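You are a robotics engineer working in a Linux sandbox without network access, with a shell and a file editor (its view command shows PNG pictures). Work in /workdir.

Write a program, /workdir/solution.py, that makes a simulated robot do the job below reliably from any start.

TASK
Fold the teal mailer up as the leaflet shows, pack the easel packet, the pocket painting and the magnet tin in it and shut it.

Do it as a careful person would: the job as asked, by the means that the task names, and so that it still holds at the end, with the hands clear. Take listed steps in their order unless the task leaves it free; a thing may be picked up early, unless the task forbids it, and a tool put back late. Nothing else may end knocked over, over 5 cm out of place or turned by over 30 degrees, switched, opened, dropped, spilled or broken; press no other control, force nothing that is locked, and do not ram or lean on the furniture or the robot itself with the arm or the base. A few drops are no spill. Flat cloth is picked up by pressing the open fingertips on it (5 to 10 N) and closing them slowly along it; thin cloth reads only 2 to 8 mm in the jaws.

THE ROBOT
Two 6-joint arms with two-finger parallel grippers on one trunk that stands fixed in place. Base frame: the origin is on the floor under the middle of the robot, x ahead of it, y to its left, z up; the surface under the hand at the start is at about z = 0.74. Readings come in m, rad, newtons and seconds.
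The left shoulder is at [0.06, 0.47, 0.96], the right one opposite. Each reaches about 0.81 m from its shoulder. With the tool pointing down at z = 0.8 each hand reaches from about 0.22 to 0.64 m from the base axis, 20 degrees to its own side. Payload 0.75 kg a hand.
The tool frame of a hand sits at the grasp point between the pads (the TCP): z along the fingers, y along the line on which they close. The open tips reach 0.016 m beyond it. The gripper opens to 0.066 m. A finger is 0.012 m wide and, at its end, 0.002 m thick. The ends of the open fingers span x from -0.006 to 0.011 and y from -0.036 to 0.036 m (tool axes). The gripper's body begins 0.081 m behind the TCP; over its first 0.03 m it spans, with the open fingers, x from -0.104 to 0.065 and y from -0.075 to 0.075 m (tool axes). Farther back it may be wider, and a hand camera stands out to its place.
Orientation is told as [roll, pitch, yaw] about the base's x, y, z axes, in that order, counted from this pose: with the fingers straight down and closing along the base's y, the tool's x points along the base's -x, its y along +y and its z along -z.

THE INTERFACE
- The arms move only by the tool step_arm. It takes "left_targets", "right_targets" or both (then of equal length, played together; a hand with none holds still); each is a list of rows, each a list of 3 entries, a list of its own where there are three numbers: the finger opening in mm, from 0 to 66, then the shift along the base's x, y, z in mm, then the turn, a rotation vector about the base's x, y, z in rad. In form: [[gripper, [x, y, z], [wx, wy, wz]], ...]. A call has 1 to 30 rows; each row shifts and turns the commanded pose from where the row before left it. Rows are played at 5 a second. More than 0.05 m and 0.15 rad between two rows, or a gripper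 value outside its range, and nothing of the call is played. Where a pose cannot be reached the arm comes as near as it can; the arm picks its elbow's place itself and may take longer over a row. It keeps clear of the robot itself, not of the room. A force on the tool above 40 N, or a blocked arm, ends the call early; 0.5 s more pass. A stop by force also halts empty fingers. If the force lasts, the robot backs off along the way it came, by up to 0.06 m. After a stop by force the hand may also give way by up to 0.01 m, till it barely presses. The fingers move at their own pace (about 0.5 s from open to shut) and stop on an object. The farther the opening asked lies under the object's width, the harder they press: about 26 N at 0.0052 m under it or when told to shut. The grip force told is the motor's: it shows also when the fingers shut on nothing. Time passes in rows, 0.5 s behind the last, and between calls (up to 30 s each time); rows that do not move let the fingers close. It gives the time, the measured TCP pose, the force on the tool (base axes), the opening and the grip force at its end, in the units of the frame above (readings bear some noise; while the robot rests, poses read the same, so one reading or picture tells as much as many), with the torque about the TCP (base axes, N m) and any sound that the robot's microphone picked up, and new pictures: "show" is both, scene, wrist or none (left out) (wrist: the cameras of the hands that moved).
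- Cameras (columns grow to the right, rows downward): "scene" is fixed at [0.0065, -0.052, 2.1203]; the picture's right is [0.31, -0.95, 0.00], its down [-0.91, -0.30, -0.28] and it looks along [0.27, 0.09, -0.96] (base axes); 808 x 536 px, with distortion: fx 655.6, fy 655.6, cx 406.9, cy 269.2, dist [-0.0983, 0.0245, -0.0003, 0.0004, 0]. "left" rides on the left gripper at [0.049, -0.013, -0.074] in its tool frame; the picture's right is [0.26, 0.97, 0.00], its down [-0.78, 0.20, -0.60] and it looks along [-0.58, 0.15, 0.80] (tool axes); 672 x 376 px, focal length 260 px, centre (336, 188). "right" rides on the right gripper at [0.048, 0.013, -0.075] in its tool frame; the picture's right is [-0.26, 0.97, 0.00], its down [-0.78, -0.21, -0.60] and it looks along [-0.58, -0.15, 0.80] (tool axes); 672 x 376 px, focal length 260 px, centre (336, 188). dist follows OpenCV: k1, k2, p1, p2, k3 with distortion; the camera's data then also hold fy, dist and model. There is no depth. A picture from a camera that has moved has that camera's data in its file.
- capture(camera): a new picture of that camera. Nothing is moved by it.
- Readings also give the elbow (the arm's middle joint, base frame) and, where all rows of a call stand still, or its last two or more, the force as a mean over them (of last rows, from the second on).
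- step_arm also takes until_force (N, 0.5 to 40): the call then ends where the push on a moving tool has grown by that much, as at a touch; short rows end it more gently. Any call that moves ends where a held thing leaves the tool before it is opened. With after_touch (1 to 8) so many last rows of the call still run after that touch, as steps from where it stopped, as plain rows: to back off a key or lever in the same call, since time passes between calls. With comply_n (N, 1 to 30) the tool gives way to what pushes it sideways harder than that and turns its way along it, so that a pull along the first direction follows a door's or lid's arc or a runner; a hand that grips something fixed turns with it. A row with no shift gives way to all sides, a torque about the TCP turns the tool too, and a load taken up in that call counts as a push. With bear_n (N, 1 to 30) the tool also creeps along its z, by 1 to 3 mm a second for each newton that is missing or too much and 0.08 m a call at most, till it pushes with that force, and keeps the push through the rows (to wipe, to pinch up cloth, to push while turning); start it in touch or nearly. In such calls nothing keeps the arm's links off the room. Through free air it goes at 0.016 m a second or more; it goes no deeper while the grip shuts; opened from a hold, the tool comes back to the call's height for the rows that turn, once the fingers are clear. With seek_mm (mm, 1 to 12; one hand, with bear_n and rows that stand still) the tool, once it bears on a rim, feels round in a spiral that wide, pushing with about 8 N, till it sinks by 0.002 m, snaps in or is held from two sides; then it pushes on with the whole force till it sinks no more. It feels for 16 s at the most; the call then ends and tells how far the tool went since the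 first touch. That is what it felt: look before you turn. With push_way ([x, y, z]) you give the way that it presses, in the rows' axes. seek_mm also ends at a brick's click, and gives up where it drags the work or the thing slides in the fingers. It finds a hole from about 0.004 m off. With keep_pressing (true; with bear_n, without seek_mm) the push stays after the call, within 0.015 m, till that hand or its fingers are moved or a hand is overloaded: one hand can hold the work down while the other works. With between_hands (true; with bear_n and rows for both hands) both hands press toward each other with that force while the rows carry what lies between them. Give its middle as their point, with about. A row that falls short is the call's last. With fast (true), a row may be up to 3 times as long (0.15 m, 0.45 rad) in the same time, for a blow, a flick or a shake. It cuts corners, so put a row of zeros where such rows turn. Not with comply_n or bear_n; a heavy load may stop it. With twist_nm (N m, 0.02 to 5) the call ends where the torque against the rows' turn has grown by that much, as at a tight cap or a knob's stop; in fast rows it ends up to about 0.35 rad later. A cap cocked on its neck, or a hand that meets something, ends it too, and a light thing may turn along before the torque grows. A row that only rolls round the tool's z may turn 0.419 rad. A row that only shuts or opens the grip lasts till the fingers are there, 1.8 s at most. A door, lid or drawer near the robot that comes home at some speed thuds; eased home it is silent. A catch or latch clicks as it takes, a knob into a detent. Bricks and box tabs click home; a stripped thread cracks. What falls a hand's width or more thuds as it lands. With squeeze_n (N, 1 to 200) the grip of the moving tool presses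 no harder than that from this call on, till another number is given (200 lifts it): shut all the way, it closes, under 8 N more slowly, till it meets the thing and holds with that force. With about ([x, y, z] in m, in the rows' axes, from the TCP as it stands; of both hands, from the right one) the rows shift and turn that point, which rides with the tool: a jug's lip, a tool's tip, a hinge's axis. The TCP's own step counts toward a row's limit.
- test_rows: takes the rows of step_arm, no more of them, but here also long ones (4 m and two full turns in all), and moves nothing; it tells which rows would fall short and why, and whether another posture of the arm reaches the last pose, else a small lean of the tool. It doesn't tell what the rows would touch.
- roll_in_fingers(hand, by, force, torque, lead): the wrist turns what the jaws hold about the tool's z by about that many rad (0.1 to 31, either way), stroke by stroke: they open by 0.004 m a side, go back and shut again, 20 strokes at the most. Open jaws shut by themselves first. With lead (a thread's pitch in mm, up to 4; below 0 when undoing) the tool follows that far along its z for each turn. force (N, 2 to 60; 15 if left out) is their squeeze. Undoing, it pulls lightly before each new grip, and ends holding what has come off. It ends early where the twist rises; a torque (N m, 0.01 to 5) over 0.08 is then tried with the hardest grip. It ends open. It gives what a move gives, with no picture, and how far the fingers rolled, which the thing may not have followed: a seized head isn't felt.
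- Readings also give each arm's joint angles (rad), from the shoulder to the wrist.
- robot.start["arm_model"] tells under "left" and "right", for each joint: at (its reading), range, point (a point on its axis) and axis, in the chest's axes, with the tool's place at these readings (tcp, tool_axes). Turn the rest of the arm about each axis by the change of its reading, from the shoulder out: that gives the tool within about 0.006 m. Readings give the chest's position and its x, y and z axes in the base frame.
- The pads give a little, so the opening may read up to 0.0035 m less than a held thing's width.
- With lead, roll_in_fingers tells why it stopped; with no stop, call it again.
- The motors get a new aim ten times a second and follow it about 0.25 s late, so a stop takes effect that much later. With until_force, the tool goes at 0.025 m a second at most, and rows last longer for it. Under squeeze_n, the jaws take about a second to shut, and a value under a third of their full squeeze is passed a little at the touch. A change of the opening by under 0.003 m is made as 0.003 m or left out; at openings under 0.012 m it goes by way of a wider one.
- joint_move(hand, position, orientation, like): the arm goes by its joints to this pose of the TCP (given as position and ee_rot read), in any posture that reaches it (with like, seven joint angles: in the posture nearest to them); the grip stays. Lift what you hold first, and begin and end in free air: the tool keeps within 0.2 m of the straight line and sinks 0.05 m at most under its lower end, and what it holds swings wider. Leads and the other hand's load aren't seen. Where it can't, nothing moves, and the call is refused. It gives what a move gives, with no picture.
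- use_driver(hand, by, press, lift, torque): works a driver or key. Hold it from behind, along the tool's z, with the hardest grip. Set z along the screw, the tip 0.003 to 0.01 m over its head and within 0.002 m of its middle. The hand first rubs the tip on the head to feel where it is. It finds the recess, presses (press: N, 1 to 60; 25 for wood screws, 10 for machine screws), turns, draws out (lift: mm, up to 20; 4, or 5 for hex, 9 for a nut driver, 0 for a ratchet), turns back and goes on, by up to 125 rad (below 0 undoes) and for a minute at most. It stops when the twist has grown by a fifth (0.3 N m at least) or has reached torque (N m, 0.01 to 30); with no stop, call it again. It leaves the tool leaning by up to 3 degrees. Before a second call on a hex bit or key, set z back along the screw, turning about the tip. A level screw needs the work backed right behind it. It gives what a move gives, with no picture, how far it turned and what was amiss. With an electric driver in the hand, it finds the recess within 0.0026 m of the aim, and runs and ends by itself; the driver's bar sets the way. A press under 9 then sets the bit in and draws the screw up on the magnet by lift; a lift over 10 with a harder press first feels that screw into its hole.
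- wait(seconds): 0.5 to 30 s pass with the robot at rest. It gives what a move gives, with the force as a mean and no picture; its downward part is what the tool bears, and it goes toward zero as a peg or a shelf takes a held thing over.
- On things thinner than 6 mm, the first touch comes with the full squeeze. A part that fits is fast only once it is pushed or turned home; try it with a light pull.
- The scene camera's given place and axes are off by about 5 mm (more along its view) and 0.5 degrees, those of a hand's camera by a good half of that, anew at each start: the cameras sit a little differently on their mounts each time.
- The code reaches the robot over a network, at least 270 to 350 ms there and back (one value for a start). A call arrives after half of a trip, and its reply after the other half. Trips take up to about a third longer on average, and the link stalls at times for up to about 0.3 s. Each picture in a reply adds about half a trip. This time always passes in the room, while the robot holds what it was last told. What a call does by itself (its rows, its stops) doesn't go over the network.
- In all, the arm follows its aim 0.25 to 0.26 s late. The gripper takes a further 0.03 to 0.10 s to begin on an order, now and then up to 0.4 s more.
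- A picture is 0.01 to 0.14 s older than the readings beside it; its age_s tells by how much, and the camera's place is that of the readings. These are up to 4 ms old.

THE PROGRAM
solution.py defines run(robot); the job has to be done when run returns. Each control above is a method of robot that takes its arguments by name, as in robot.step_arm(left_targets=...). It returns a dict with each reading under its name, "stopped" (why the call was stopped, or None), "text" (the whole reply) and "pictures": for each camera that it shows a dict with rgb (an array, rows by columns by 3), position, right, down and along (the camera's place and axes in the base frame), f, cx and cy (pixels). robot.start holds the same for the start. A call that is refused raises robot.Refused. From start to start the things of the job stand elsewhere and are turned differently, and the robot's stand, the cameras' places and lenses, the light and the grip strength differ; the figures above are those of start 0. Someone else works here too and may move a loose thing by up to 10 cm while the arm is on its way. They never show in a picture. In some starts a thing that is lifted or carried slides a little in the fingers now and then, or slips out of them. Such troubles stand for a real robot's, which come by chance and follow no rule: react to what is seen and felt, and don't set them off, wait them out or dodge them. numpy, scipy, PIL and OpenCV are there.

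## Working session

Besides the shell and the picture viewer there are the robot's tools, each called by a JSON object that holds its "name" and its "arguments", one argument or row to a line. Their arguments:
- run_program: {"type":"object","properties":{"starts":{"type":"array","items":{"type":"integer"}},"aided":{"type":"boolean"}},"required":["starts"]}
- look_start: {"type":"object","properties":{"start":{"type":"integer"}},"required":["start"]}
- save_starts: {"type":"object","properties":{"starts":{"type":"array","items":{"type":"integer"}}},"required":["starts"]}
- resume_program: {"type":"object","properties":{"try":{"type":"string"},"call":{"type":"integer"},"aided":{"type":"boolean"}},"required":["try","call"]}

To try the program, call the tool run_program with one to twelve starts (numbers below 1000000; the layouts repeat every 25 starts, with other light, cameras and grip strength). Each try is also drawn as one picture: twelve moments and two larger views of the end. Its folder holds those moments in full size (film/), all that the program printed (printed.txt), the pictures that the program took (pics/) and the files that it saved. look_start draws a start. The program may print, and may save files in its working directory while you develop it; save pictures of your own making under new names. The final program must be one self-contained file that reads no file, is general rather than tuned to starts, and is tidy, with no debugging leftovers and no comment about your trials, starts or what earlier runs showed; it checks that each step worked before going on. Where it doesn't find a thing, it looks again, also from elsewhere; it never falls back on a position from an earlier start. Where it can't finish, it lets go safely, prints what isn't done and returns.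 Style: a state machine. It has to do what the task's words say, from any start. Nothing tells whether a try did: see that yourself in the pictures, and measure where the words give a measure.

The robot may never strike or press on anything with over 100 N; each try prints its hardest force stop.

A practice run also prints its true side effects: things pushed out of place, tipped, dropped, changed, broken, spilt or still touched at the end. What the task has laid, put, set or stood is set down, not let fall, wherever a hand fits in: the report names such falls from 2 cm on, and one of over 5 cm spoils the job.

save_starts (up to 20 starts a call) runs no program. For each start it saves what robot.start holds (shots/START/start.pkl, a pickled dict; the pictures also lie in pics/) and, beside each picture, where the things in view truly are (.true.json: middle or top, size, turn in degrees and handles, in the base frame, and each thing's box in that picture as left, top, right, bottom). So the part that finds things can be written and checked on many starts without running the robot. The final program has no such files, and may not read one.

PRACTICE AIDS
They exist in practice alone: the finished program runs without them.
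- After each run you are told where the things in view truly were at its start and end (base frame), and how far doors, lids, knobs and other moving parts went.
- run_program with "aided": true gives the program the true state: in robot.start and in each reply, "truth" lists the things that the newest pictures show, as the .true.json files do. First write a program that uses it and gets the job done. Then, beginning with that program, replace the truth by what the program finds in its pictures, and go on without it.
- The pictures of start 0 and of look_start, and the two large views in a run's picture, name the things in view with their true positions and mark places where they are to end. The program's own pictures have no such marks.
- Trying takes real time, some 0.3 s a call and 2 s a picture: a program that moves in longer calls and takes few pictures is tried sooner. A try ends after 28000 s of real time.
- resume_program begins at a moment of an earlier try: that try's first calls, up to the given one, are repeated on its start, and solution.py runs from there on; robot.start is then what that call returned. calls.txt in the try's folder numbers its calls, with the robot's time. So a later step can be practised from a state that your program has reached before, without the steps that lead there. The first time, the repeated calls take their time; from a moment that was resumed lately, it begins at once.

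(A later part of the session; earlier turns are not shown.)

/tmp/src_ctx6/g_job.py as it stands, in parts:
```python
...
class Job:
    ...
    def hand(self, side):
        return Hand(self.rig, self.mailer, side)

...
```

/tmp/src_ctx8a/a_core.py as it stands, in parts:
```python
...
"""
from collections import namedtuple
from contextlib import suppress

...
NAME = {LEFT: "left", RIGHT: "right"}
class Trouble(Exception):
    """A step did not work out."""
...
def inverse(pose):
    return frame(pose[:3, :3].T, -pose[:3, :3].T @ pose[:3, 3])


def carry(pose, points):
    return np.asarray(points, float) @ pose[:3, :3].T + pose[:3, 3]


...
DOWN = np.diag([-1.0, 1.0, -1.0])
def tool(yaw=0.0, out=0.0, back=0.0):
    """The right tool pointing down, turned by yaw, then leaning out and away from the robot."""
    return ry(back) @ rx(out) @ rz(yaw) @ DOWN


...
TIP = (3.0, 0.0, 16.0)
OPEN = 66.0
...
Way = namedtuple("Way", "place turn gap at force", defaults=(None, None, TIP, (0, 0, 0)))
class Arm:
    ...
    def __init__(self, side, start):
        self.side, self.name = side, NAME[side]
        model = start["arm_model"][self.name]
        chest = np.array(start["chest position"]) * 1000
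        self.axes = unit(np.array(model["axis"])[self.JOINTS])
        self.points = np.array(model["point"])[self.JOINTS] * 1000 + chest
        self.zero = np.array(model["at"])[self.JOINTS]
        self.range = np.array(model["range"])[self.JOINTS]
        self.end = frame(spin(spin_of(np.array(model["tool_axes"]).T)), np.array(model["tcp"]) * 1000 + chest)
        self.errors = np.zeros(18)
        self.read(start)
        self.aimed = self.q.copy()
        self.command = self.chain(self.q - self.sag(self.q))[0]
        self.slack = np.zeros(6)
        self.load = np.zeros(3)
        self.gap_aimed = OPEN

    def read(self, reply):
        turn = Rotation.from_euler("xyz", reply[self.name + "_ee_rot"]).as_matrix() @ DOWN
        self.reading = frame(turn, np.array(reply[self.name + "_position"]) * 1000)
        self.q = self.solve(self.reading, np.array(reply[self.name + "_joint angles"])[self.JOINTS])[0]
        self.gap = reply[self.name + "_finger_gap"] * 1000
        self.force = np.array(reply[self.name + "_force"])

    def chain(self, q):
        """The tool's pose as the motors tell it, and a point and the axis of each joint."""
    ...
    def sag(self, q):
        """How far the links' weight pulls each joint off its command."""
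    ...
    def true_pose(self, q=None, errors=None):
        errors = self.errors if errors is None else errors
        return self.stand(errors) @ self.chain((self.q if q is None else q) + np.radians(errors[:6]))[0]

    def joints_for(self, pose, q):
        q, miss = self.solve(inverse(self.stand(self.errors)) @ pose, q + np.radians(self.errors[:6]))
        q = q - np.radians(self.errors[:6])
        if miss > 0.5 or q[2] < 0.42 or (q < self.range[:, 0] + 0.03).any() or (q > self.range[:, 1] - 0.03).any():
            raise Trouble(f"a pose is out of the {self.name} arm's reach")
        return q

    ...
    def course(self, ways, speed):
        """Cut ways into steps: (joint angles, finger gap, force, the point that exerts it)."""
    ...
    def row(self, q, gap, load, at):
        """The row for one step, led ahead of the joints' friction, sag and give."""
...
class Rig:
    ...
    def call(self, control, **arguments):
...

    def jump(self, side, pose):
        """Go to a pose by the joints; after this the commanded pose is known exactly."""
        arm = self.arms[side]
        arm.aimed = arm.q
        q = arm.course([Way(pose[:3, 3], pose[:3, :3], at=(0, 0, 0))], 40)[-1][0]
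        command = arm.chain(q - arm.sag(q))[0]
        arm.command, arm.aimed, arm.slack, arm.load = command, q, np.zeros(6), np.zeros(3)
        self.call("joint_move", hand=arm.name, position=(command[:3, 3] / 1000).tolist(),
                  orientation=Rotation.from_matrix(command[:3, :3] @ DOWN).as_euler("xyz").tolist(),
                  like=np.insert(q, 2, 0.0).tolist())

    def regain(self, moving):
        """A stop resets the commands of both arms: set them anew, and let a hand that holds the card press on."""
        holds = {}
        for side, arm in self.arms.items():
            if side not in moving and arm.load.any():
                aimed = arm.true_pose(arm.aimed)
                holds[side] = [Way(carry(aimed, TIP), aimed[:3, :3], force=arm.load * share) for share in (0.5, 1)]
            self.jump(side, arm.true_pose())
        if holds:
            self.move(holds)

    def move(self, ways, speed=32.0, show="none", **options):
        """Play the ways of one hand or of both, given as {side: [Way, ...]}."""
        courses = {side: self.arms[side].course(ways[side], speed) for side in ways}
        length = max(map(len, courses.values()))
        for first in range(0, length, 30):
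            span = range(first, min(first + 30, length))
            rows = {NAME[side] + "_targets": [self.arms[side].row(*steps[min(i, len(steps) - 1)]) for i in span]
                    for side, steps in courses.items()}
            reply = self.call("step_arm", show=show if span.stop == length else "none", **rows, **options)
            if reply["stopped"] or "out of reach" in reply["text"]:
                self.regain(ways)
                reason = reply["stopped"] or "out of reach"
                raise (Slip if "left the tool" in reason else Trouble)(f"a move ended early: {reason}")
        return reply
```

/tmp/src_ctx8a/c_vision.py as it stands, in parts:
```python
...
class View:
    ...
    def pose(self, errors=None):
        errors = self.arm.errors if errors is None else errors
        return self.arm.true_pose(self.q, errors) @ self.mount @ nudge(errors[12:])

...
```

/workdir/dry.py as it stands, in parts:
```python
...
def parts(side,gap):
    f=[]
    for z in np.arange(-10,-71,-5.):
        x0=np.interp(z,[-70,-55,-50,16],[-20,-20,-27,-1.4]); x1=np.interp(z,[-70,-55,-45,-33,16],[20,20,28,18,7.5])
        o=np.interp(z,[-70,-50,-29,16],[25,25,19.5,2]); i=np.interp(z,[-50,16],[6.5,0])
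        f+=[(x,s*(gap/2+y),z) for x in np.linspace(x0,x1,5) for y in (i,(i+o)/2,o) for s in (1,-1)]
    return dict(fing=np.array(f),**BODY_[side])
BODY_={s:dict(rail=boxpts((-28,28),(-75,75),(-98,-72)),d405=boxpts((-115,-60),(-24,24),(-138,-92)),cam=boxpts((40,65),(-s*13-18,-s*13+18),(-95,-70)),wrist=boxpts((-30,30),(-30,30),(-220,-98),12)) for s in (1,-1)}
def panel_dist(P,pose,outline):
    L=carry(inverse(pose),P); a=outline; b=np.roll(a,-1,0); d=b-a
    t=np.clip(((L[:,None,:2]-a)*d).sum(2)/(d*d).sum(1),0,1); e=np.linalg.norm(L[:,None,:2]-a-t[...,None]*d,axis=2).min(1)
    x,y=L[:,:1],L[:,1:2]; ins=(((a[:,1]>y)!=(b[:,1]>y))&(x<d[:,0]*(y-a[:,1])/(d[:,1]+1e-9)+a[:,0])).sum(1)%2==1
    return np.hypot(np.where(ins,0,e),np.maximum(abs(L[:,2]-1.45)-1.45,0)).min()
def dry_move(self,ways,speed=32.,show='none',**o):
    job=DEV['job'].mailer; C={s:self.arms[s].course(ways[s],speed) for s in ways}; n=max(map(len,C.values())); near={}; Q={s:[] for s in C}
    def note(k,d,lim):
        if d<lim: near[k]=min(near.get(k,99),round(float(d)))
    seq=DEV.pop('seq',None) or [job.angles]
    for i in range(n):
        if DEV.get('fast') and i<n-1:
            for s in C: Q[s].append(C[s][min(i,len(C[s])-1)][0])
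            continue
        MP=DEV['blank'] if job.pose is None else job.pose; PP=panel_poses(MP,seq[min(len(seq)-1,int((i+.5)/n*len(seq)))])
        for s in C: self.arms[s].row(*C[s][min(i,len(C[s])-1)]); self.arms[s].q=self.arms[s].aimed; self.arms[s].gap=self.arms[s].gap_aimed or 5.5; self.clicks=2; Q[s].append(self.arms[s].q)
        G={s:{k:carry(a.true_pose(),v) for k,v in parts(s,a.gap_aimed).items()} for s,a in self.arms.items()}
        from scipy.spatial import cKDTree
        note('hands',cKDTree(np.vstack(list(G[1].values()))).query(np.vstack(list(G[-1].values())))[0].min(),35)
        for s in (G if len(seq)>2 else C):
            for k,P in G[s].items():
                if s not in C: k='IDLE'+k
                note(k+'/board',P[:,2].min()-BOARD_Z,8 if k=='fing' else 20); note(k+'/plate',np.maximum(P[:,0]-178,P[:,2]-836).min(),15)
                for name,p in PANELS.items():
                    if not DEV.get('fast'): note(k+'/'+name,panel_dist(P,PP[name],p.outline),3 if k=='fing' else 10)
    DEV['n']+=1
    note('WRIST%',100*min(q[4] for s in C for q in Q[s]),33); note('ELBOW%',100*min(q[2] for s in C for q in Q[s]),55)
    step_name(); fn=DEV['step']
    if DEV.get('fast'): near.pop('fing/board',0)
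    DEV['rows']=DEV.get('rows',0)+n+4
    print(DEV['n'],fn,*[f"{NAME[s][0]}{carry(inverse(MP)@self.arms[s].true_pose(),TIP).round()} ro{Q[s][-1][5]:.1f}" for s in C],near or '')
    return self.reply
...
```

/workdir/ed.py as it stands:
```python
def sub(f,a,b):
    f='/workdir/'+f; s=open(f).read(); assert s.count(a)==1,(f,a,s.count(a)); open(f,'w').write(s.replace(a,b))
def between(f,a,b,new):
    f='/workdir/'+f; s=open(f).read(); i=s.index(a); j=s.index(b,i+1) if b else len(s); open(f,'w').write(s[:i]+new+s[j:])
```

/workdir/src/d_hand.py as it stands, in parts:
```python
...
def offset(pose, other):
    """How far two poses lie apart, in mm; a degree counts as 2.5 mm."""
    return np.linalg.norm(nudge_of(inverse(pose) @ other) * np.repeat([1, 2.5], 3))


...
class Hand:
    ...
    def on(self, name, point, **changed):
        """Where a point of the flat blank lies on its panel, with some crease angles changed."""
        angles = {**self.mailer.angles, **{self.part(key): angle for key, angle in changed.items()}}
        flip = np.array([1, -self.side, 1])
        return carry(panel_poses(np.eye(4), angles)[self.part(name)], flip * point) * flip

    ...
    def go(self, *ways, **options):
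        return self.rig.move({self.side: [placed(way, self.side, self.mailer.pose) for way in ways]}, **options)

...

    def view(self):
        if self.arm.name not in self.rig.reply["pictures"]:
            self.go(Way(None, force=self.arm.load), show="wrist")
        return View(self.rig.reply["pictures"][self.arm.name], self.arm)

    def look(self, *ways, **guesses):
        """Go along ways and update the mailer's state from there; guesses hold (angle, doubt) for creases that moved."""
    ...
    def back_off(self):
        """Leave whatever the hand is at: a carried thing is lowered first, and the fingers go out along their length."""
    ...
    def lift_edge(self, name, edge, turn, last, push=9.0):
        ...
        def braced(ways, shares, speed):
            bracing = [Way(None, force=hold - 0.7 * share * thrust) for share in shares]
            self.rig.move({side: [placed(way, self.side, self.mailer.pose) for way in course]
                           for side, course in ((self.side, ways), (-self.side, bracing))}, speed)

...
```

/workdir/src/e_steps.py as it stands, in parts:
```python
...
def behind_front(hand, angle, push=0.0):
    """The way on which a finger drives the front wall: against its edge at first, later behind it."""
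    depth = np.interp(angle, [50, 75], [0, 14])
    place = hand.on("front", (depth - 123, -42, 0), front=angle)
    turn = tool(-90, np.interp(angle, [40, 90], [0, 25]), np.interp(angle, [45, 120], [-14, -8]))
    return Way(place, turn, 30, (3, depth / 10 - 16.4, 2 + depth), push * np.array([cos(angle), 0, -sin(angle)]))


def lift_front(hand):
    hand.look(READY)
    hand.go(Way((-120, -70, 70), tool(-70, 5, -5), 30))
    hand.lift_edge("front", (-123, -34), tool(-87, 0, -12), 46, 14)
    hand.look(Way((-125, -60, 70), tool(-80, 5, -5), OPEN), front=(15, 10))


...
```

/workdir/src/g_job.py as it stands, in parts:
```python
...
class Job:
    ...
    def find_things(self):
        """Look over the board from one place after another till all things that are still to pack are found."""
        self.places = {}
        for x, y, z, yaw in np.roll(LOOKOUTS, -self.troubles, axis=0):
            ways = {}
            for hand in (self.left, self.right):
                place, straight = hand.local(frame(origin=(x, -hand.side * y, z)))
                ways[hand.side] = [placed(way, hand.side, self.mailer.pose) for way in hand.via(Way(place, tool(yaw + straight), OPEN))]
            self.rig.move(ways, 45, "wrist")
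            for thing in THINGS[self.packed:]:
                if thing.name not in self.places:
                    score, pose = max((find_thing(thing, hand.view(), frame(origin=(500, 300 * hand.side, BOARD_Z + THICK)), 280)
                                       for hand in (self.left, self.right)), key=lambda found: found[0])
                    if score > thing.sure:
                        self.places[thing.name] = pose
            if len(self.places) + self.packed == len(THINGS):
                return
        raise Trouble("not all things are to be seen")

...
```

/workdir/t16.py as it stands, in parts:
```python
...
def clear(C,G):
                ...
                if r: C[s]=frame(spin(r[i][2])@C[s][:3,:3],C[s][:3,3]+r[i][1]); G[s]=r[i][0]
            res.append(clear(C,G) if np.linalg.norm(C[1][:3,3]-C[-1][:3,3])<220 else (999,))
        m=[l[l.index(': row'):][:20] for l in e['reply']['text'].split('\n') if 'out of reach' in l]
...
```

```bash
cd /workdir && python - <<'EOF'
exec(open('/workdir/ed.py').read())
sub('t16.py',"""            res.append(clear(C,G) if np.linalg.norm(C[1][:3,3]-C[-1][:3,3])<220 else (999,))""",
"""            res.append(min([clear({s:C[s],-s:S[-s]['reading']},G)+(NAME[s][0],) for s in C if NAME[s]+'_targets' in e['args']]) if np.linalg.norm(C[1][:3,3]-C[-1][:3,3])<220 else (999,))""")
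EOF
python t16.py 057_start24 057_start19 057_start3 057_start33 057_start5 057_start16 057_start10 057_start12 057_start7 056_start1 | cut -c1-400
```

```text
057_start24 130 [': row 10 (row 10: th'] [5, 6, 8, 10, 11, 13, 14, 13, 13, 11, 11, 11, 11, 11, 11, 9, 8, 6, 5, 4] (4, 'cam', 'fing', 'r')
057_start24 133 [': row 2 (row 2: the '] [4, 0] (0, 'cam', 'fing', 'l')
057_start24 138 [': row 4 (row 4: the '] [21, 20, 26, 23] (20, 'fing', 'cam', 'l')
057_start24 164 [': row 2 (row 2: the '] [4, 5, 7, 9, 11, 13, 13, 12, 12, 10, 10, 10, 10, 10, 10, 8, 7, 5, 4, 2] (2, 'cam', 'fing', 'r')
057_start24 169 [': row 5 (row 5: the '] [15, 17, 27, 36, 31] (15, 'fing', 'cam', 'l')
057_start24 171 [': row 1 (row 1: the '] [0] (0, 'cam', 'rail', 'r')
057_start24 [(36 4 rail d405 l) (38 17 rail d405 r) (42 16 rail d405 l) (44 16 rail d405 l) (65 17 cam rail r) (66 1 cam rail r) (68 12 cam rail l) (91 21 cam rail r) (129 2 rail cam l) (135 0 cam fing l) (136 7 rail cam l) (137 10 fing cam l) (141 2 fing cam r) (142 2 fing cam r) (143 2 cam cam r) (144 13 cam fing r) (145 2 cam cam l) (163 3 rail cam l) (166 3 rail cam l) (167 18 rail rail l) (16
057_start19 173 [': row 4 (row 4: join'] [53, 46, 40, 35, 36, 33] (33, 'rail', 'rail', 'r')
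057_start19 [(75 5 d405 rail r) (77 20 d405 rail l) (81 9 d405 rail r) (83 9 d405 rail r) (104 19 rail cam l) (105 2 rail cam l) (107 15 rail cam r) (130 20 cam rail r) (145 19 cam rail r) (167 20 rail rail r) (168 2 rail cam r) (169 2 rail cam r) (191 20 rail rail r) (211 21 rail rail r)]
057_start3 [(57 20 rail d405 l) (87 5 cam rail r) (150 9 rail cam l) (151 14 cam cam r) (153 9 wrist cam l)]
057_start33 [(25 21 rail d405 l) (55 6 cam rail r) (127 4 rail cam l) (128 15 rail cam r) (130 12 wrist cam l) (133 20 rail cam r) (268 18 d405 rail l) (269 8 d405 rail l) (270 4 d405 rail l)]
057_start5 [(36 20 rail d405 l) (66 7 cam rail r) (129 11 rail cam l) (130 19 cam fing r) (132 9 wrist cam l) (155 16 rail cam l) (157 16 rail cam l) (227 20 rail d405 r) (228 11 rail d405 r) (260 20 rail rail l) (261 21 rail rail l) (270 14 d405 rail l) (271 6 d405 rail l) (272 0 d405 rail l)]
057_start16 [(28 17 rail d405 l) (34 19 rail d405 l) (36 19 rail d405 l) (58 10 cam rail r) (121 12 rail cam l) (124 15 wrist cam l) (246 20 rail d405 r) (247 16 rail d405 r) (248 17 rail d405 r) (290 17 d405 rail l) (291 9 d405 rail l) (292 4 d405 rail l)]
057_start10 [(25 9 d405 rail r) (31 13 d405 rail r) (33 13 d405 rail r) (55 3 rail cam l) (57 19 rail cam r) (142 3 rail cam l) (143 17 cam rail r) (145 7 wrist cam l) (168 15 rail cam l) (170 15 rail cam l) (180 21 cam rail r) (182 20 cam rail r) (250 21 rail d405 r) (251 10 rail d405 r) (283 19 rail rail l) (284 19 rail rail l) (285 19 rail rail l) (286 20 rail rail l) (289 20 rail rail l) (290 
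057_start12 [(58 15 d405 rail r) (88 4 rail cam l) (151 4 rail cam l) (152 19 rail cam r) (154 13 wrist cam l) (303 15 d405 rail l) (304 4 d405 rail l)]
057_start7 [(61 13 d405 rail r) (67 18 d405 rail r) (69 18 d405 rail r) (91 5 rail cam l) (154 3 rail cam l) (155 10 rail cam r) (157 12 wrist cam l) (160 17 rail cam r) (180 20 rail cam l) (182 20 rail cam l) (192 21 cam rail r) (194 21 cam rail r) (257 21 rail d405 r) (258 14 rail d405 r) (259 14 rail d405 r) (291 18 rail rail l) (292 19 rail rail l) (293 18 rail rail l) (294 19 rail rail l) (29
056_start1 [(65 3 cam rail r) (67 18 cam rail l) (128 1 rail cam r) (129 7 rail cam r) (134 11 rail cam r) (166 20 cam rail r) (168 20 cam rail r) (226 20 rail d405 r) (227 17 rail d405 r) (259 14 rail rail l) (260 14 rail rail l) (261 17 rail rail l) (262 18 rail rail l) (263 20 rail rail l) (264 20 rail rail l) (265 16 rail rail l) (270 17 d405 rail l) (271 4 d405 rail l)]
```

```bash
cd /workdir && python - <<'EOF'
exec(open('/workdir/ed.py').read())
sub('dry.py',"def panel_dist(",'''def signed(C,G):
    best=(99,)
    for s in C:
        for a,b in dict(rail=((-28,28),(-75,75),(-98,-72)),cam=((40,65),(-s*13-18,-s*13+18),(-95,-70)),wrist=((-30,30),(-30,30),(-220,-98))).items():
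            b=np.array(b,float)
            for k,P in parts(-s,G[-s]).items():
                if k=='d405': continue
                d=abs(carry(inverse(C[s])@C[-s],P)-b.mean(1))-np.ptp(b,axis=1)/2
                best=min(best,(round((np.linalg.norm(np.maximum(d,0),axis=1)+np.minimum(d.max(1),0)).min()),NAME[s][0]+a,k))
    return best
def panel_dist(''')
sub('dry.py',"        for s in (G if len(seq)>2 else C):","        note('CMD',signed({s:a.command for s,a in self.arms.items()},{s:a.gap_aimed for s,a in self.arms.items()})[0],25)\n        for s in (G if len(seq)>2 else C):")
between('t16.py',"            res.append(min([clear","        m=[l[","            res.append(signed(C,G) if np.linalg.norm(C[1][:3,3]-C[-1][:3,3])<220 else (999,))\n")
EOF
python t16.py 057_start24 057_start19 057_start3 057_start33 057_start5 057_start16 057_start10 057_start12 057_start7 057_start29 057_start31 | cut -c1-300; python dry.py 22 | grep CMD | cut -c1-150
```

```text
057_start24 130 [': row 10 (row 10: th'] [-8, -5, -4, -3, -3, -2, -2, -1, -1, -1, -1, -1, -1, -1, -1, -2, -2, -2, -2, -3] (-8, 'lcam', 'fing')
057_start24 133 [': row 2 (row 2: the '] [-2, 0] (-2, 'lcam', 'fing')
057_start24 138 [': row 4 (row 4: the '] [16, 17, 18, 22] (16, 'rcam', 'fing')
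057_start24 164 [': row 2 (row 2: the '] [-8, -5, -4, -3, -3, -2, -2, -1, -1, -1, -2, -1, -1, -1, -1, -2, -2, -2, -2, -3] (-8, 'lcam', 'fing')
057_start24 169 [': row 5 (row 5: the '] [8, 15, 19, 17, 20] (8, 'rcam', 'fing')
057_start24 171 [': row 1 (row 1: the '] [7] (7, 'lcam', 'wrist')
057_start24 [(65 13 lcam rail) (66 11 lcam fing) (128 19 lrail cam) (129 -11 lwrist cam) (135 0 lcam fing) (136 8 lrail cam) (137 10 lrail cam) (141 -1 rcam fing) (142 -1 rcam fing) (143 -10 lcam cam) (144 4 rcam cam) (145 11 lcam cam) (162 19 lrail cam) (163 -12 lwrist cam) (166 -3 lwrist cam) (167
057_start19 173 [': row 4 (row 4: join'] [69, 61, 53, 44, 35, 32] (32, 'lrail', 'cam')
057_start19 [(104 15 lrail cam) (105 14 rcam fing) (168 -8 lwrist cam) (169 -8 lwrist cam) (171 5 lwrist cam) (192 18 lrail rail) (193 18 lrail rail)]
057_start3 [(150 3 lcam fing) (151 6 lcam fing) (153 21 lwrist cam)]
057_start33 [(55 13 lcam rail) (127 1 lrail cam) (128 6 lcam fing)]
057_start5 [(66 20 lcam fing) (129 -1 lcam fing) (130 3 lcam fing) (132 20 lwrist cam) (260 19 lrail rail) (261 20 lrail rail)]
057_start16 [(58 18 lcam rail) (121 6 lcam fing) (122 13 lcam fing)]
057_start10 [(55 12 lrail cam) (142 1 lcam fing) (143 1 lcam fing) (145 18 lwrist cam) (245 21 rrail rail) (283 19 lrail rail) (284 20 lrail rail) (285 20 lrail rail) (286 21 lrail rail) (289 20 lrail rail) (290 20 lrail rail) (291 20 lrail rail) (292 21 lrail rail) (295 18 lrail rail)]
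057_start12 [(88 14 lrail cam) (151 3 rcam rail) (152 5 lcam fing)]
057_start7 [(91 17 lrail cam) (154 -4 rcam rail) (155 3 lcam fing) (157 15 lwrist cam) (291 19 lrail rail) (292 20 lrail rail) (293 20 lrail rail) (294 20 lrail rail) (297 20 lrail rail) (298 20 lrail rail) (299 20 lrail rail) (300 20 lrail rail) (303 20 lrail rail)]
057_start29 [(65 10 lcam rail) (137 -4 rcam rail) (138 -1 lcam fing) (140 17 lwrist cam) (268 15 lrail rail) (269 15 lrail rail) (273 20 lrail rail) (274 20 lrail rail) (275 21 lrail rail) (278 19 lrail rail)]
057_start31 [(137 -3 lcam fing) (138 -3 lcam fing) (140 19 lwrist cam) (268 16 lrail rail) (269 17 lrail rail) (270 18 lrail rail) (271 19 lrail rail) (274 18 lrail rail)]
60 lift_back_ear l[ 85. 121.   4.] ro0.5 r[ 88. -18.   3.] ro2.2 {'CMD': 21}
61 lift_back_ear l[ 85. 106.  35.] ro0.8 {'CMD': 17, 'hands': 17}
120 lift_front r[-108.  -33.    4.] ro2.8 l[ 6. 29.  3.] ro2.3 {'hands': 30, 'CMD': -2, 'rail/left back ear': 7}
121 lift_front r[-87. -33.  50.] ro2.5 {'hands': 8, 'CMD': -2, 'IDLEfing/left back ear': 8, 'IDLErail/left back ear': 7}
122 lift_front r[-110.  -33.   54.] ro2.8 l[ 6. 29.  3.] ro2.3 {'hands': 19, 'CMD': 17, 'rail/left back ear': 7}
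240 roll_side l[-10.  70.  19.] ro-2.1 {'hands': 21, 'CMD': 12}
241 set_tabs l[-10.  84.  17.] ro-2.0 {'hands': 20, 'CMD': 12, 'fing/left front ear': 0}
242 set_tabs l[-10.  84.  17.] ro-2.0 {'hands': 20, 'CMD': 13, 'fing/left front ear': 0}
243 set_tabs l[-10.  85.   8.] ro-2.0 {'hands': 20, 'CMD': 13, 'fing/left front ear': 0}
244 set_tabs l[-10.  85.   8.] ro-2.0 {'hands': 22, 'CMD': 16, 'fing/left front ear': 0}
245 set_tabs l[-10.  85.   8.] ro-2.0 {'hands': 22, 'CMD': 16}
246 set_tabs l[-10.  85.  95.] ro-2.1 {'hands': 20, 'CMD': 10}
```

```bash
cd /workdir && cp -r src /tmp/src_ctx9a && python - <<'EOF'
exec(open('/workdir/ed.py').read())
f='src/a_core.py'
sub(f,"from collections import namedtuple\n","import re\nfrom collections import namedtuple\n")
sub(f,'''        self.aimed = self.q.copy()
        self.command = self.chain(self.q - self.sag(self.q))[0]
        self.slack = np.zeros(6)
        self.load = np.zeros(3)
        self.gap_aimed = OPEN
''','''        self.rest_at(self.q)
        self.gap_aimed = OPEN

    def rest_at(self, q):
        self.aimed, self.command = q, self.chain(q - self.sag(q))[0]
        self.slack, self.load = np.zeros(6), np.zeros(3)
''')
sub(f,'''        q = q - np.radians(self.errors[:6])
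        if miss''','''        q = q - np.radians(self.errors[:6])
        q[5] += np.clip(np.clip(q[5], *self.range[5] * 0.975) - q[5], -0.2, 0.2)
        if miss''')
sub(f,'''    def joints_for(self, pose, q):
''','''    def joints_for(self, pose, q):
        """The joint angles near q for a pose; at the end of the wrist's range the tool rolls a little less."""
''')
between(f,"    def jump(self, side, pose):",None,'''    def jump(self, side, pose):
        """Go to a pose by the joints; after this the commanded pose is known exactly."""
        arm = self.arms[side]
        q = arm.course([Way(pose[:3, 3], pose[:3, :3], at=(0, 0, 0))], 40)[-1][0]
        command = arm.chain(q - arm.sag(q))[0]
        self.call("joint_move", hand=arm.name, position=(command[:3, 3] / 1000).tolist(),
                  orientation=Rotation.from_matrix(command[:3, :3] @ DOWN).as_euler("xyz").tolist(),
                  like=np.insert(q, 2, 0.0).tolist())
        arm.rest_at(q)

    def regain(self, moving):
        """A stop resets the commands of both arms: set them anew, and let a hand that holds the card press on."""
        holds = {}
        for side, arm in self.arms.items():
            if side not in moving and arm.load.any():
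                aimed = arm.true_pose(arm.aimed)
                holds[side] = [Way(carry(aimed, TIP), aimed[:3, :3], force=arm.load * [0, 0, share]) for share in (0.5, 1)]
            arm.rest_at(arm.q)
            with suppress(Trouble):
                self.jump(side, arm.true_pose())
        if holds:
            self.move(holds)

    def move(self, ways, speed=32.0, show="none", **options):
        """Play the ways of one hand or of both, given as {side: [Way, ...]}."""
        courses = {self.arms[side]: self.arms[side].course(ways[side], speed) for side in ways}
        length = max(map(len, courses.values()))
        for first in range(0, length, 30):
            rows, before = {arm.name + "_targets": [] for arm in courses}, []
            for i in range(first, min(first + 30, length)):
                before.append({arm: (arm.command, arm.aimed, arm.load) for arm in courses})
                for arm, steps in courses.items():
                    rows[arm.name + "_targets"].append(arm.row(*steps[min(i, len(steps) - 1)]))
            reply = self.call("step_arm", show=show if first + 30 >= length else "none", **rows, **options)
            if reply["stopped"]:
                self.regain(ways)
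                raise (Slip if "left the tool" in reply["stopped"] else Trouble)(f"a move ended early: {reply['stopped']}")
            short = re.search(r"out of reach.*?row (\\d+)", reply["text"])
            if short:
                for arm, state in before[int(short[1]) - 1].items():
                    arm.command, arm.aimed, arm.load = state
                raise Trouble("a move fell short")
''')
f='src/d_hand.py'
sub(f,'''    def view(self):
''','''    def view(self):
        """What the hand's camera sees. An arm that is far off its aim there, in free air, is first set right."""
        aimed = self.arm.true_pose(self.arm.aimed)
        if offset(aimed, self.arm.true_pose()) > 11 and not self.arm.load.any():
            self.rig.jump(self.side, aimed)
''')
sub(f,"        return self.rig.move({self.side","        self.rig.move({self.side")
sub(f,"hold - 0.7 * share * thrust","hold - 0.6 * share * thrust")
sub('src/g_job.py',"""        for hand in (self.left, self.right):
            try:
                hand.back_off()""","""        for hand in sorted((self.left, self.right), key=lambda hand: -hand.arm.load[2]):
            try:
                hand.back_off()""")
sub('src/e_steps.py','(-123, -34), tool(-87, 0, -12), 46, 14','(-123, -40), tool(-87, 4, -12), 46, 14')
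sub('src/e_steps.py','turn = tool(-90, np.interp(angle, [40, 90], [0, 25])','turn = tool(-87, np.interp(angle, [40, 90], [3, 25])')
EOF
grep -n "= *\(self\|hand\).\(go\|rig.move\)\|\.go(.*)\[" src/*.py; python build.py e.py; python dry.py 22 | grep "CMD\|lift_front\|raise_front" | cut -c1-150; cat src/f_pack.py; ./g.sh 057_start20 17 64 170
```

```text
src/d_hand.py:156:        self.go(*self.via(moved(way, max(20, self.where()[2] - 30) * UP)), moved(way, 20 * UP))
src/d_hand.py:181:        self.go(Way(self.where() - 50 * self.turn()[:, 2]), speed=15)
src/d_hand.py:188:                self.go(Way((*self.where()[:2], 3)), speed=5, until_force=10)
src/d_hand.py:193:            self.go(Way(self.where() - 60 * self.turn()[:, 2]), speed=15)
60 lift_back_ear l[ 85. 121.   4.] ro0.5 r[ 88. -18.   3.] ro2.2 {'CMD': 24}
61 lift_back_ear l[ 85. 106.  35.] ro0.8 {'CMD': 18, 'hands': 17}
-- raise_front_wall
116 lift_front r[ -65. -155.  135.] ro-0.3 
117 lift_front r[-120.  -70.   70.] ro2.3 
118 lift_front r[-116.  -39.   19.] ro2.8 
119 lift_front r[-116.  -39.    4.] ro2.8 {'rail/plate': 13}
120 lift_front r[-108.  -39.    4.] ro2.8 l[ 6. 29.  3.] ro2.3 {'rail/plate': 15, 'rail/left back ear': 7, 'CMD': 10, 'hands': 33}
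121 lift_front r[-87. -39.  50.] ro2.5 {'hands': 19, 'CMD': 10, 'IDLEfing/left back ear': 8, 'IDLErail/left back ear': 7}
122 lift_front r[-110.  -39.   54.] ro2.8 l[ 6. 29.  3.] ro2.3 {'hands': 28, 'rail/left back ear': 7}
123 lift_front r[-125.  -60.   70.] ro2.5 
124 raise_front r[-110.  -40.    8.] ro2.9 
125 raise_front r[-31. -41.  59.] ro2.1 {'hands': 23, 'IDLEfing/left back ear': 8, 'IDLErail/left back ear': 7, 'IDLEfing/front': 0, 'IDLErail/front':
126 raise_front r[-95. -70. 110.] ro1.4 
240 roll_side l[-10.  70.  19.] ro-2.1 {'hands': 21, 'CMD': 12}
241 set_tabs l[-10.  84.  17.] ro-2.0 {'hands': 20, 'CMD': 12, 'fing/left front ear': 0}
242 set_tabs l[-10.  84.  17.] ro-2.0 {'hands': 20, 'CMD': 13, 'fing/left front ear': 0}
243 set_tabs l[-10.  85.   8.] ro-2.0 {'hands': 20, 'CMD': 13, 'fing/left front ear': 0}
244 set_tabs l[-10.  85.   8.] ro-2.0 {'hands': 22, 'CMD': 16, 'fing/left front ear': 0}
245 set_tabs l[-10.  85.   8.] ro-2.0 {'hands': 22, 'CMD': 16}
246 set_tabs l[-10.  85.  95.] ro-2.1 {'hands': 20, 'CMD': 10}


# ----------------------------------------------------------------- packing

def outline_of(thing, pose):
    """Points round a thing, seen from above."""
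    turns = np.arange(0, 360, 15)
    ring = np.c_[cos(turns), sin(turns), 0 * turns]
    ring = ring if thing is TIN else ring / abs(ring).max(1, keepdims=True)
    return carry(pose, ring * [thing.length / 2, thing.width / 2, 0])[:, :2]


def box(x, y):
    return np.array([(x[0], y[0]), (x[1], y[0]), (x[1], y[1]), (x[0], y[1])], float)


class Space:
    """The part of the board that the blank and the fingers need on its way through some poses."""

    CELL, CORNER = 2.0, np.array([0.0, -800.0])

    def __init__(self, poses, flat):
        free, blank = np.ones((800, 450), np.uint8), BLANK if flat else BLANK[BLANK[:, 0] < 110]
        shapes = [(pose, box((60, 110), (-185, 185))) for pose in poses[:-2] if flat]
        shapes += [(pose, box((-35, 35), (-278, 278))) for pose in poses[-2:]]
        shapes += [(a + (b - a) * part, blank) for a, b in zip(poses, poses[1:]) for part in np.linspace(0, 1, 20)]
        for pose, shape in shapes:
            cv2.fillPoly(free, [self.cells(carry(pose, np.insert(shape, 2, 0, axis=1))[:, :2])], 0)
        self.distances = cv2.distanceTransform(free, cv2.DIST_L2, 5) * self.CELL

    def cells(self, points):
        return np.clip((points - self.CORNER) / self.CELL, 0, [449, 799]).astype(np.int32)

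    def distance(self, points):
        columns, rows = self.cells(points).T
        return self.distances[rows, columns].min()


def free_spot(thing, pose, side, space, board, others):
    """The nearest pose on one side of the board at which a thing is out of the way."""
    def margin(spot):
        outline = outline_of(thing, spot)
        on_board = BOARD_SIZE / 2 - abs(carry(inverse(board), np.insert(outline, 2, 0, axis=1))[:, :2])
        apart = np.linalg.norm(outline[:, None] - others, axis=2).min(initial=99)
        return min(space.distance(outline) - 22, on_board.min() - 3, apart - 35, 0)

    yaws = [yaw_of(pose)] + [90 * whole(yaw_of(pose) / 90) for whole in (np.floor, np.ceil) if thing is not TIN]
    spots = [frame(rz(yaw), (x, side * y, pose[2, 3])) for yaw in yaws for x in range(280, 571, 10) for y in range(200, 521, 10)]
    return max(spots, key=lambda spot: 50 * margin(spot) - offset(pose, spot))


def grasp_for(hand, thing, pose, leans, others, goal=None):
    """The best way to take a thing by its width, with the tool leaning along its length, and to bring it to a goal."""
    def merit(way):
        base = placed(way, hand.side, hand.mailer.pose)
        tips = base.place[:2] + np.outer([-38, 38], base.turn[:2, 1])
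        apart = np.linalg.norm(tips[:, None] - others, axis=2).min(initial=20)
        swing = np.linalg.norm(spin_of(way.turn @ hand.turn().T))
        ends = [way, Way(way.place + goal_place - place, rz(goal_yaw - yaw) @ way.turn)]
        return min(*[hand.ease(end) / 0.25 for end in ends], *[(hand.room(end) - 3) / 15 for end in ends],
                   (apart - 3) / 15, 1.0) - 0.03 * swing - 3 * way.turn[2, 2]

    (place, yaw), (goal_place, goal_yaw) = hand.local(pose), hand.local(pose if goal is None else goal)
    way = max((Way(place - (THICK - 3) * UP, rz(yaw + turn) @ tool(0, 0, lean), OPEN)
               for turn in range(0, 360, 20 if thing is TIN else 180) for lean in leans), key=merit)
    check(hand.ease(way) > 0, f"the {thing.name} is out of reach")
    return way


def pick(hand, thing, pose, *choices):
    """Take a thing up; gives its top's pose in the tool's frame."""
    for reach in (110, 50, 50, 50):
        hand.go(*hand.via(moved(grasp_for(hand, thing, pose, *choices), 70 * UP)), show="wrist")
        score, seen = find_thing(thing, hand.view(), frame(origin=pose[:3, 3]), reach)
        check(score > thing.sure, f"the {thing.name} is not where it was seen")
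        seen = frame(pose[:3, :3], seen[:3, 3]) if thing is TIN else seen
        change, pose = offset(pose, seen), seen
        if change < 15:
            break
    way = grasp_for(hand, thing, pose, *choices)
    hand.go(*hand.via(moved(way, 40 * UP)), moved(way, 25 * UP), show="wrist")
    score, seen = find_thing(thing, hand.view(), frame(origin=pose[:3, 3]), 20)
    check(score > thing.sure - 0.1 and np.linalg.norm((seen - pose)[:3, 3]) < 6, f"the {thing.name} has moved")
    hand.go(moved(way, 10 * UP), way, speed=8)
    check(hand.where()[2] < way.place[2] + 8, f"the fingers did not get down beside the {thing.name}")
    hand.go(way._replace(gap=0), *[Way(None)] * 4, squeeze_n=14)
    held = inverse(hand.arm.true_pose()) @ pose
    held[1, 3] = 0
    hand.go(moved(way, 26 * UP)._replace(gap=0), speed=10, show="wrist")
    return in_hand(hand, thing, held)


def in_hand(hand, thing, held):
    """Check that a thing is still in the jaws, and see where."""
    check(abs(hand.arm.gap - thing.width + 1) < 5, f"the {thing.name} is not in the jaws")
    score, seen = find_thing(thing, hand.view(), hand.arm.true_pose() @ held, 30)
    return inverse(hand.arm.true_pose()) @ seen if score > thing.sure - 0.05 else held


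def set_down(hand, thing, held, place, turn):
    """Lower a held thing till the middle of its underside is at a place, and let go."""
    way = Way(place, turn, 0, carry(held, -THICK * UP) * [1, -hand.side, 1])
    height = hand.where(way.at)[2] - place[2]
    hand.go(moved(way, height * UP), moved(way, 12 * UP), moved(way, 5 * UP), moved(way, -UP), speed=14)
    hand.go(Way(None, gap=min(OPEN, thing.width + 13)), squeeze_n=200)
    hand.go(Way(hand.where() + max(height, 45) * UP), speed=14)


def set_aside(hand, thing, pose, goal, others):
    held = pick(hand, thing, pose, [0, -20, 20], others, goal)
    (_, yaw), (place, goal_yaw) = hand.local(hand.arm.true_pose() @ held), hand.local(goal)
    set_down(hand, thing, held, place - THICK * UP, rz(0 if thing is TIN else goal_yaw - yaw) @ hand.turn())
    hand.rise(140)


def pack(hand, thing, pose, level, others):
    """Lay a thing in the middle of the mailer, on top of what is there up to a level."""
    crosswise = thing.length > 85
    yaw, lean = (-90, -17) if crosswise else (180, -13)
    turn = tool(yaw, 0, lean)
    held = pick(hand, thing, pose, [0 if crosswise else 13], others)
    x, y, z = hand.where()
    hand.go(Way((x, min(y, -300), z)), Way((min(x, 0), min(y, -300), z)))
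    hand.go(*hand.via(Way((-25, -255, z), tool(yaw - 15 * np.sign(yaw), 0, lean))))
    hand.other.look(BESIDE)
    hand.go(Way((-25, -170, 92)), Way((-25, -25, 92), turn), Way((0, 0, 92)), show="wrist")
    held = in_hand(hand, thing, held)
    set_down(hand, thing, held, np.array([5, 0, level + (5.5 if crosswise else 0)]), turn)
    check(lies_inside(hand, thing, level), f"the {thing.name} does not lie in the mailer")


def lies_inside(hand, thing, level):
    """Look into the mailer for a thing that lies on a level, and draw the hand aside."""
    hand.go(Way((-15, 0, 105), gap=OPEN), show="wrist")
    score, _ = find_thing(thing, hand.view(), hand.mailer.pose @ frame(origin=(0, 0, level + THICK)), 60)
    hand.go(Way((-35, -60, 110)), Way((-50, -190, 120)))
    hand.go(*hand.via(BESIDE))
    return score > thing.sure - 0.05
17 find_things l(-1,392,228) e(1,2,2) F(1,0,-3) g65.9 r(8,-212,229) e(1,-2,2) F(1,0,-4) g65.9 M(278,-93)y-1 
 find magnet 0.03 (225,352,8) y0 [(500,120,8) y-119 t0]
 find magnet 0.06 (748,-165,8) y1 [(500,120,8) y-119 t0]
 find pocket 0.73 (431,220,8) y-10 [(436,213,8) y-9 t0]
 find pocket 0.28 (741,-159,8) y157 [(436,213,8) y-9 t0]
 find easel 0.56 (671,166,8) y-6 [(430,-305,8) y-86 t0]
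 find easel 0.96 (431,-302,8) y-86 [(430,-305,8) y-86 t0]
18 l(147,395,224) e(0,3,-2) F(-4,2,-2) g65.9 r(155,-208,223) e(-2,0,-3) F(-4,-2,-1) g65.9 
 find magnet 1.00 (497,127,8) y1 [(500,120,8) y-119 t0]
 find magnet 0.24 (757,-213,8) y1 [(500,120,8) y-119 t0]
19 pick r(157,-211,71) e(-1,-1,-2) F(0,0,2) g65.9 
 find easel 0.96 (430,-302,8) y-86 [(430,-305,8) y-86 t0]
20 r(156,-211,26) e(-2,-2,-2) F(1,1,1) g65.9 
 find easel 0.97 (430,-302,8) y-86 [(430,-305,8) y-86 t0]
21 r(155,-213,1) e(-3,-3,-2) F(1,0,3) g65.9 
22 r(156,-212,0) e(-1,-3,-3) F(-1,-1,3) g38.9 
23 r(159,-211,28) e(1,-1,-1) F(0,0,-4) g38.9 
 find easel 0.96 (431,-301,36) y-87 [(431,-304,36) y-87 t0]
24 set_down r(167,-262,0) e(-1,-2,1) F(-4,-1,12) g38.5 
25 r(166,-262,0) e(-2,-2,1) F(-3,0,13) g51.1 
26 r(166,-260,45) e(0,1,0) F(-1,0,-3) g52.5 
27 set_aside r(166,-261,141) e(0,0,1) F(0,-1,-3) g52.5 
28 find_things l(-2,393,226) e(1,3,0) F(4,-2,1) g65.9 r(6,-211,227) e(-1,0,0) F(3,3,1) g65.5 
 find magnet 0.02 (225,352,8) y-0 [(500,120,8) y-119 t0]
 find magnet 0.01 (742,-146,8) y1 [(500,120,8) y-119 t0]
 find pocket 0.72 (431,220,8) y-10 [(436,213,8) y-9 t0]
 find pocket 0.31 (736,-154,8) y174 [(436,213,8) y-9 t0]
 find easel 0.55 (429,228,8) y171 [(438,-355,8) y-86 t0]
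 find easel 0.96 (439,-351,8) y-86 [(438,-355,8) y-86 t0]
29 l(148,393,225) e(0,1,-1) F(-5,2,-2) g65.9 r(158,-207,226) e(1,0,0) F(-5,-2,-1) g65.5 
 find magnet 1.00 (497,127,8) y1 [(500,120,8) y-119 t0]
 find magnet 0.48 (759,-211,8) y0 [(500,120,8) y-119 t0]
30 pick l(149,313,72) e(0,1,-1) F(-4,3,0) g65.9 
 find pocket 0.84 (432,218,8) y-9 [(436,213,8) y-9 t0]
31 l(148,313,26) e(-2,2,-2) F(1,0,1) g65.9 
 find pocket 0.83 (431,218,8) y-9 [(436,213,8) y-9 t0]
32 l(149,312,2) e(-1,1,-1) F(1,0,2) g65.9 
33 l(148,312,1) e(-2,1,-2) F(1,1,5) g50.3 
34 l(150,311,28) e(0,1,-1) F(0,0,-3) g50.3 
 find pocket 0.82 (433,218,35) y-9 [(437,213,35) y-9 t0]
35 set_down l(233,316,1) e(-4,1,0) F(-7,4,7) g50.3 
36 l(235,318,0) e(-2,3,0) F(-6,2,7) g64.0 
37 l(231,320,39) e(-3,2,-6) F(2,-1,-4) g64.4 
38 set_aside l(232,321,141) e(1,1,1) F(0,0,-3) g64.4 
39 find_things l(-5,390,227) e(-2,0,1) F(3,-1,2) g64.4 r(7,-211,227) e(0,-1,1) F(4,2,0) g65.5 
 find magnet 0.07 (493,202,8) y1 [(500,120,8) y-119 t0]
 find magnet 0.46 (743,-202,8) y-3 [(500,120,8) y-119 t0]
 find pocket 0.89 (515,223,8) y-10 [(520,215,8) y-11 t0]
 find pocket 0.31 (736,-152,8) y168 [(520,215,8) y-11 t0]
 find easel 0.53 (662,168,8) y-4 [(438,-355,8) y-86 t0]
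 find easel 0.96 (439,-352,8) y-86 [(438,-355,8) y-86 t0]
40 l(146,392,226) e(-1,0,0) F(-4,2,-2) g64.4 r(156,-208,224) e(-1,0,-2) F(-5,-2,-1) g65.5 
 find magnet 1.00 (497,128,8) y0 [(500,120,8) y-119 t0]
 find magnet 0.02 (701,-200,8) y0 [(500,120,8) y-119 t0]
41 pick l(216,220,76) e(-1,-1,3) F(-6,6,0) g64.4 
 find magnet 0.99 (498,125,8) y1 [(500,120,8) y-119 t0]
42 l(217,219,27) e(-1,0,-1) F(1,0,2) g64.4 
 find magnet 0.80 (529,86,8) y6 [(532,79,8) y-119 t0]
Trouble in the step 'make room for the folding': the magnet tin has moved.
43 back_off l(217,219,27) e(-1,0,-1) F(1,-1,1) g64.4 
44 l(216,219,27) e(-1,0,-1) F(0,-1,2) g64.4 
45 l(217,219,85) e(0,0,-2) F(0,-2,-2) g64.4 
46 l(217,218,124) e(1,-1,-1) F(2,-1,-3) g64.4 
47 r(158,-207,225) e(1,0,-1) F(-3,-1,0) g65.5 
48 r(158,-207,225) e(1,0,-1) F(-3,-1,0) g65.5 
49 r(159,-206,224) e(1,1,-1) F(-6,-1,-1) g65.5 
50 look_over l(-61,174,198) e(-1,-1,-2) F(3,-5,0) g64.4 r(-59,-175,201) e(1,0,1) F(2,1,2) g65.5 
 see (277,-90)y-1 
51 find_things l(148,396,226) e(1,3,-1) F(-4,2,-2) g64.4 r(157,-209,225) e(-1,-2,-1) F(-4,-2,-2) g65.5 
 find magnet 0.92 (540,75,8) y1 [(542,66,8) y-119 t0]
 find magnet 0.66 (758,-217,8) y4 [(542,66,8) y-119 t0]
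 find pocket 0.84 (517,223,8) y-11 [(520,215,8) y-11 t0]
 find pocket 0.36 (444,-348,8) y-86 [(520,215,8) y-11 t0]
 find easel 0.50 (551,226,8) y128 [(438,-355,8) y-86 t0]
 find easel 0.97 (439,-352,8) y-86 [(438,-355,8) y-86 t0]
52 pick l(261,171,73) e(1,1,0) F(-6,8,0) g64.4 
 find magnet 0.98 (541,73,8) y1 [(542,66,8) y-119 t0]
Trouble in the step 'make room for the folding': a pose is out of the left arm's reach.
53 back_off l(262,171,73) e(2,1,0) F(-7,6,1) g64.4 
54 l(262,171,73) e(2,1,0) F(-6,6,0) g64.4 
55 l(243,164,128) e(0,1,-2) F(2,-1,-3) g64.4 
56 l(243,163,127) e(0,0,-1) F(8,-10,0) g64.4 
57 r(159,-209,226) e(2,-2,0) F(-2,-1,0) g65.5 
58 r(159,-209,226) e(2,-2,0) F(-2,0,-1) g65.5 
59 r(159,-209,225) e(0,0,-1) F(-5,-1,-1) g65.5 
60 look_over l(-61,176,199) e(-1,1,-1) F(2,-4,1) g64.4 r(-60,-176,203) e(0,-1,3) F(2,3,1) g65.5 
 see (277,-90)y-1 
61 find_things l(65,522,191) e(1,1,0) F(-5,1,-2) g64.4 r(79,-339,189) e(-1,-1,-2) F(-3,-1,-1) g65.5 
 find magnet 0.46 (268,479,8) y2 [(542,66,8) y-119 t0]
 find magnet 0.00 (286,-429,8) y0 [(542,66,8) y-119 t0]
 find pocket 0.83 (514,225,8) y-10 [(520,215,8) y-11 t0]
 find pocket 0.39 (447,-370,8) y-84 [(520,215,8) y-11 t0]
 find easel 0.73 (417,334,8) y179 [(438,-355,8) y-86 t0]
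 find easel 0.98 (439,-352,8) y-86 [(438,-355,8) y-86 t0]
62 l(214,479,193) e(0,4,2) F(-5,1,0) g64.4 r(228,-288,191) e(-1,-3,-1) F(-5,-2,-2) g65.5 
 find magnet 0.14 (555,86,8) y0 [(542,66,8) y-119 t0]
 find magnet 0.00 (220,-580,8) y0 [(542,66,8) y-119 t0]
63 l(117,354,202) e(0,2,1) F(4,-3,1) g64.4 r(127,-169,201) e(1,-2,0) F(5,4,0) g65.5 
 find magnet 0.99 (539,73,8) y0 [(542,66,8) y-119 t0]
 find magnet 0.66 (734,-54,8) y-21 [(542,66,8) y-119 t0]
64 pick l(260,169,74) e(0,2,1) F(-8,6,0) g64.4 
 find magnet 0.98 (541,70,8) y0 [(542,66,8) y-119 t0]
Trouble in the step 'make room for the folding': a pose is out of the left arm's reach.
UNDONE ['make room for the folding', 'fold the back ears', 'raise the back wall', 'raise the front wall', 'fold the front ears', 'raise the right side wall', 'roll the ri
```

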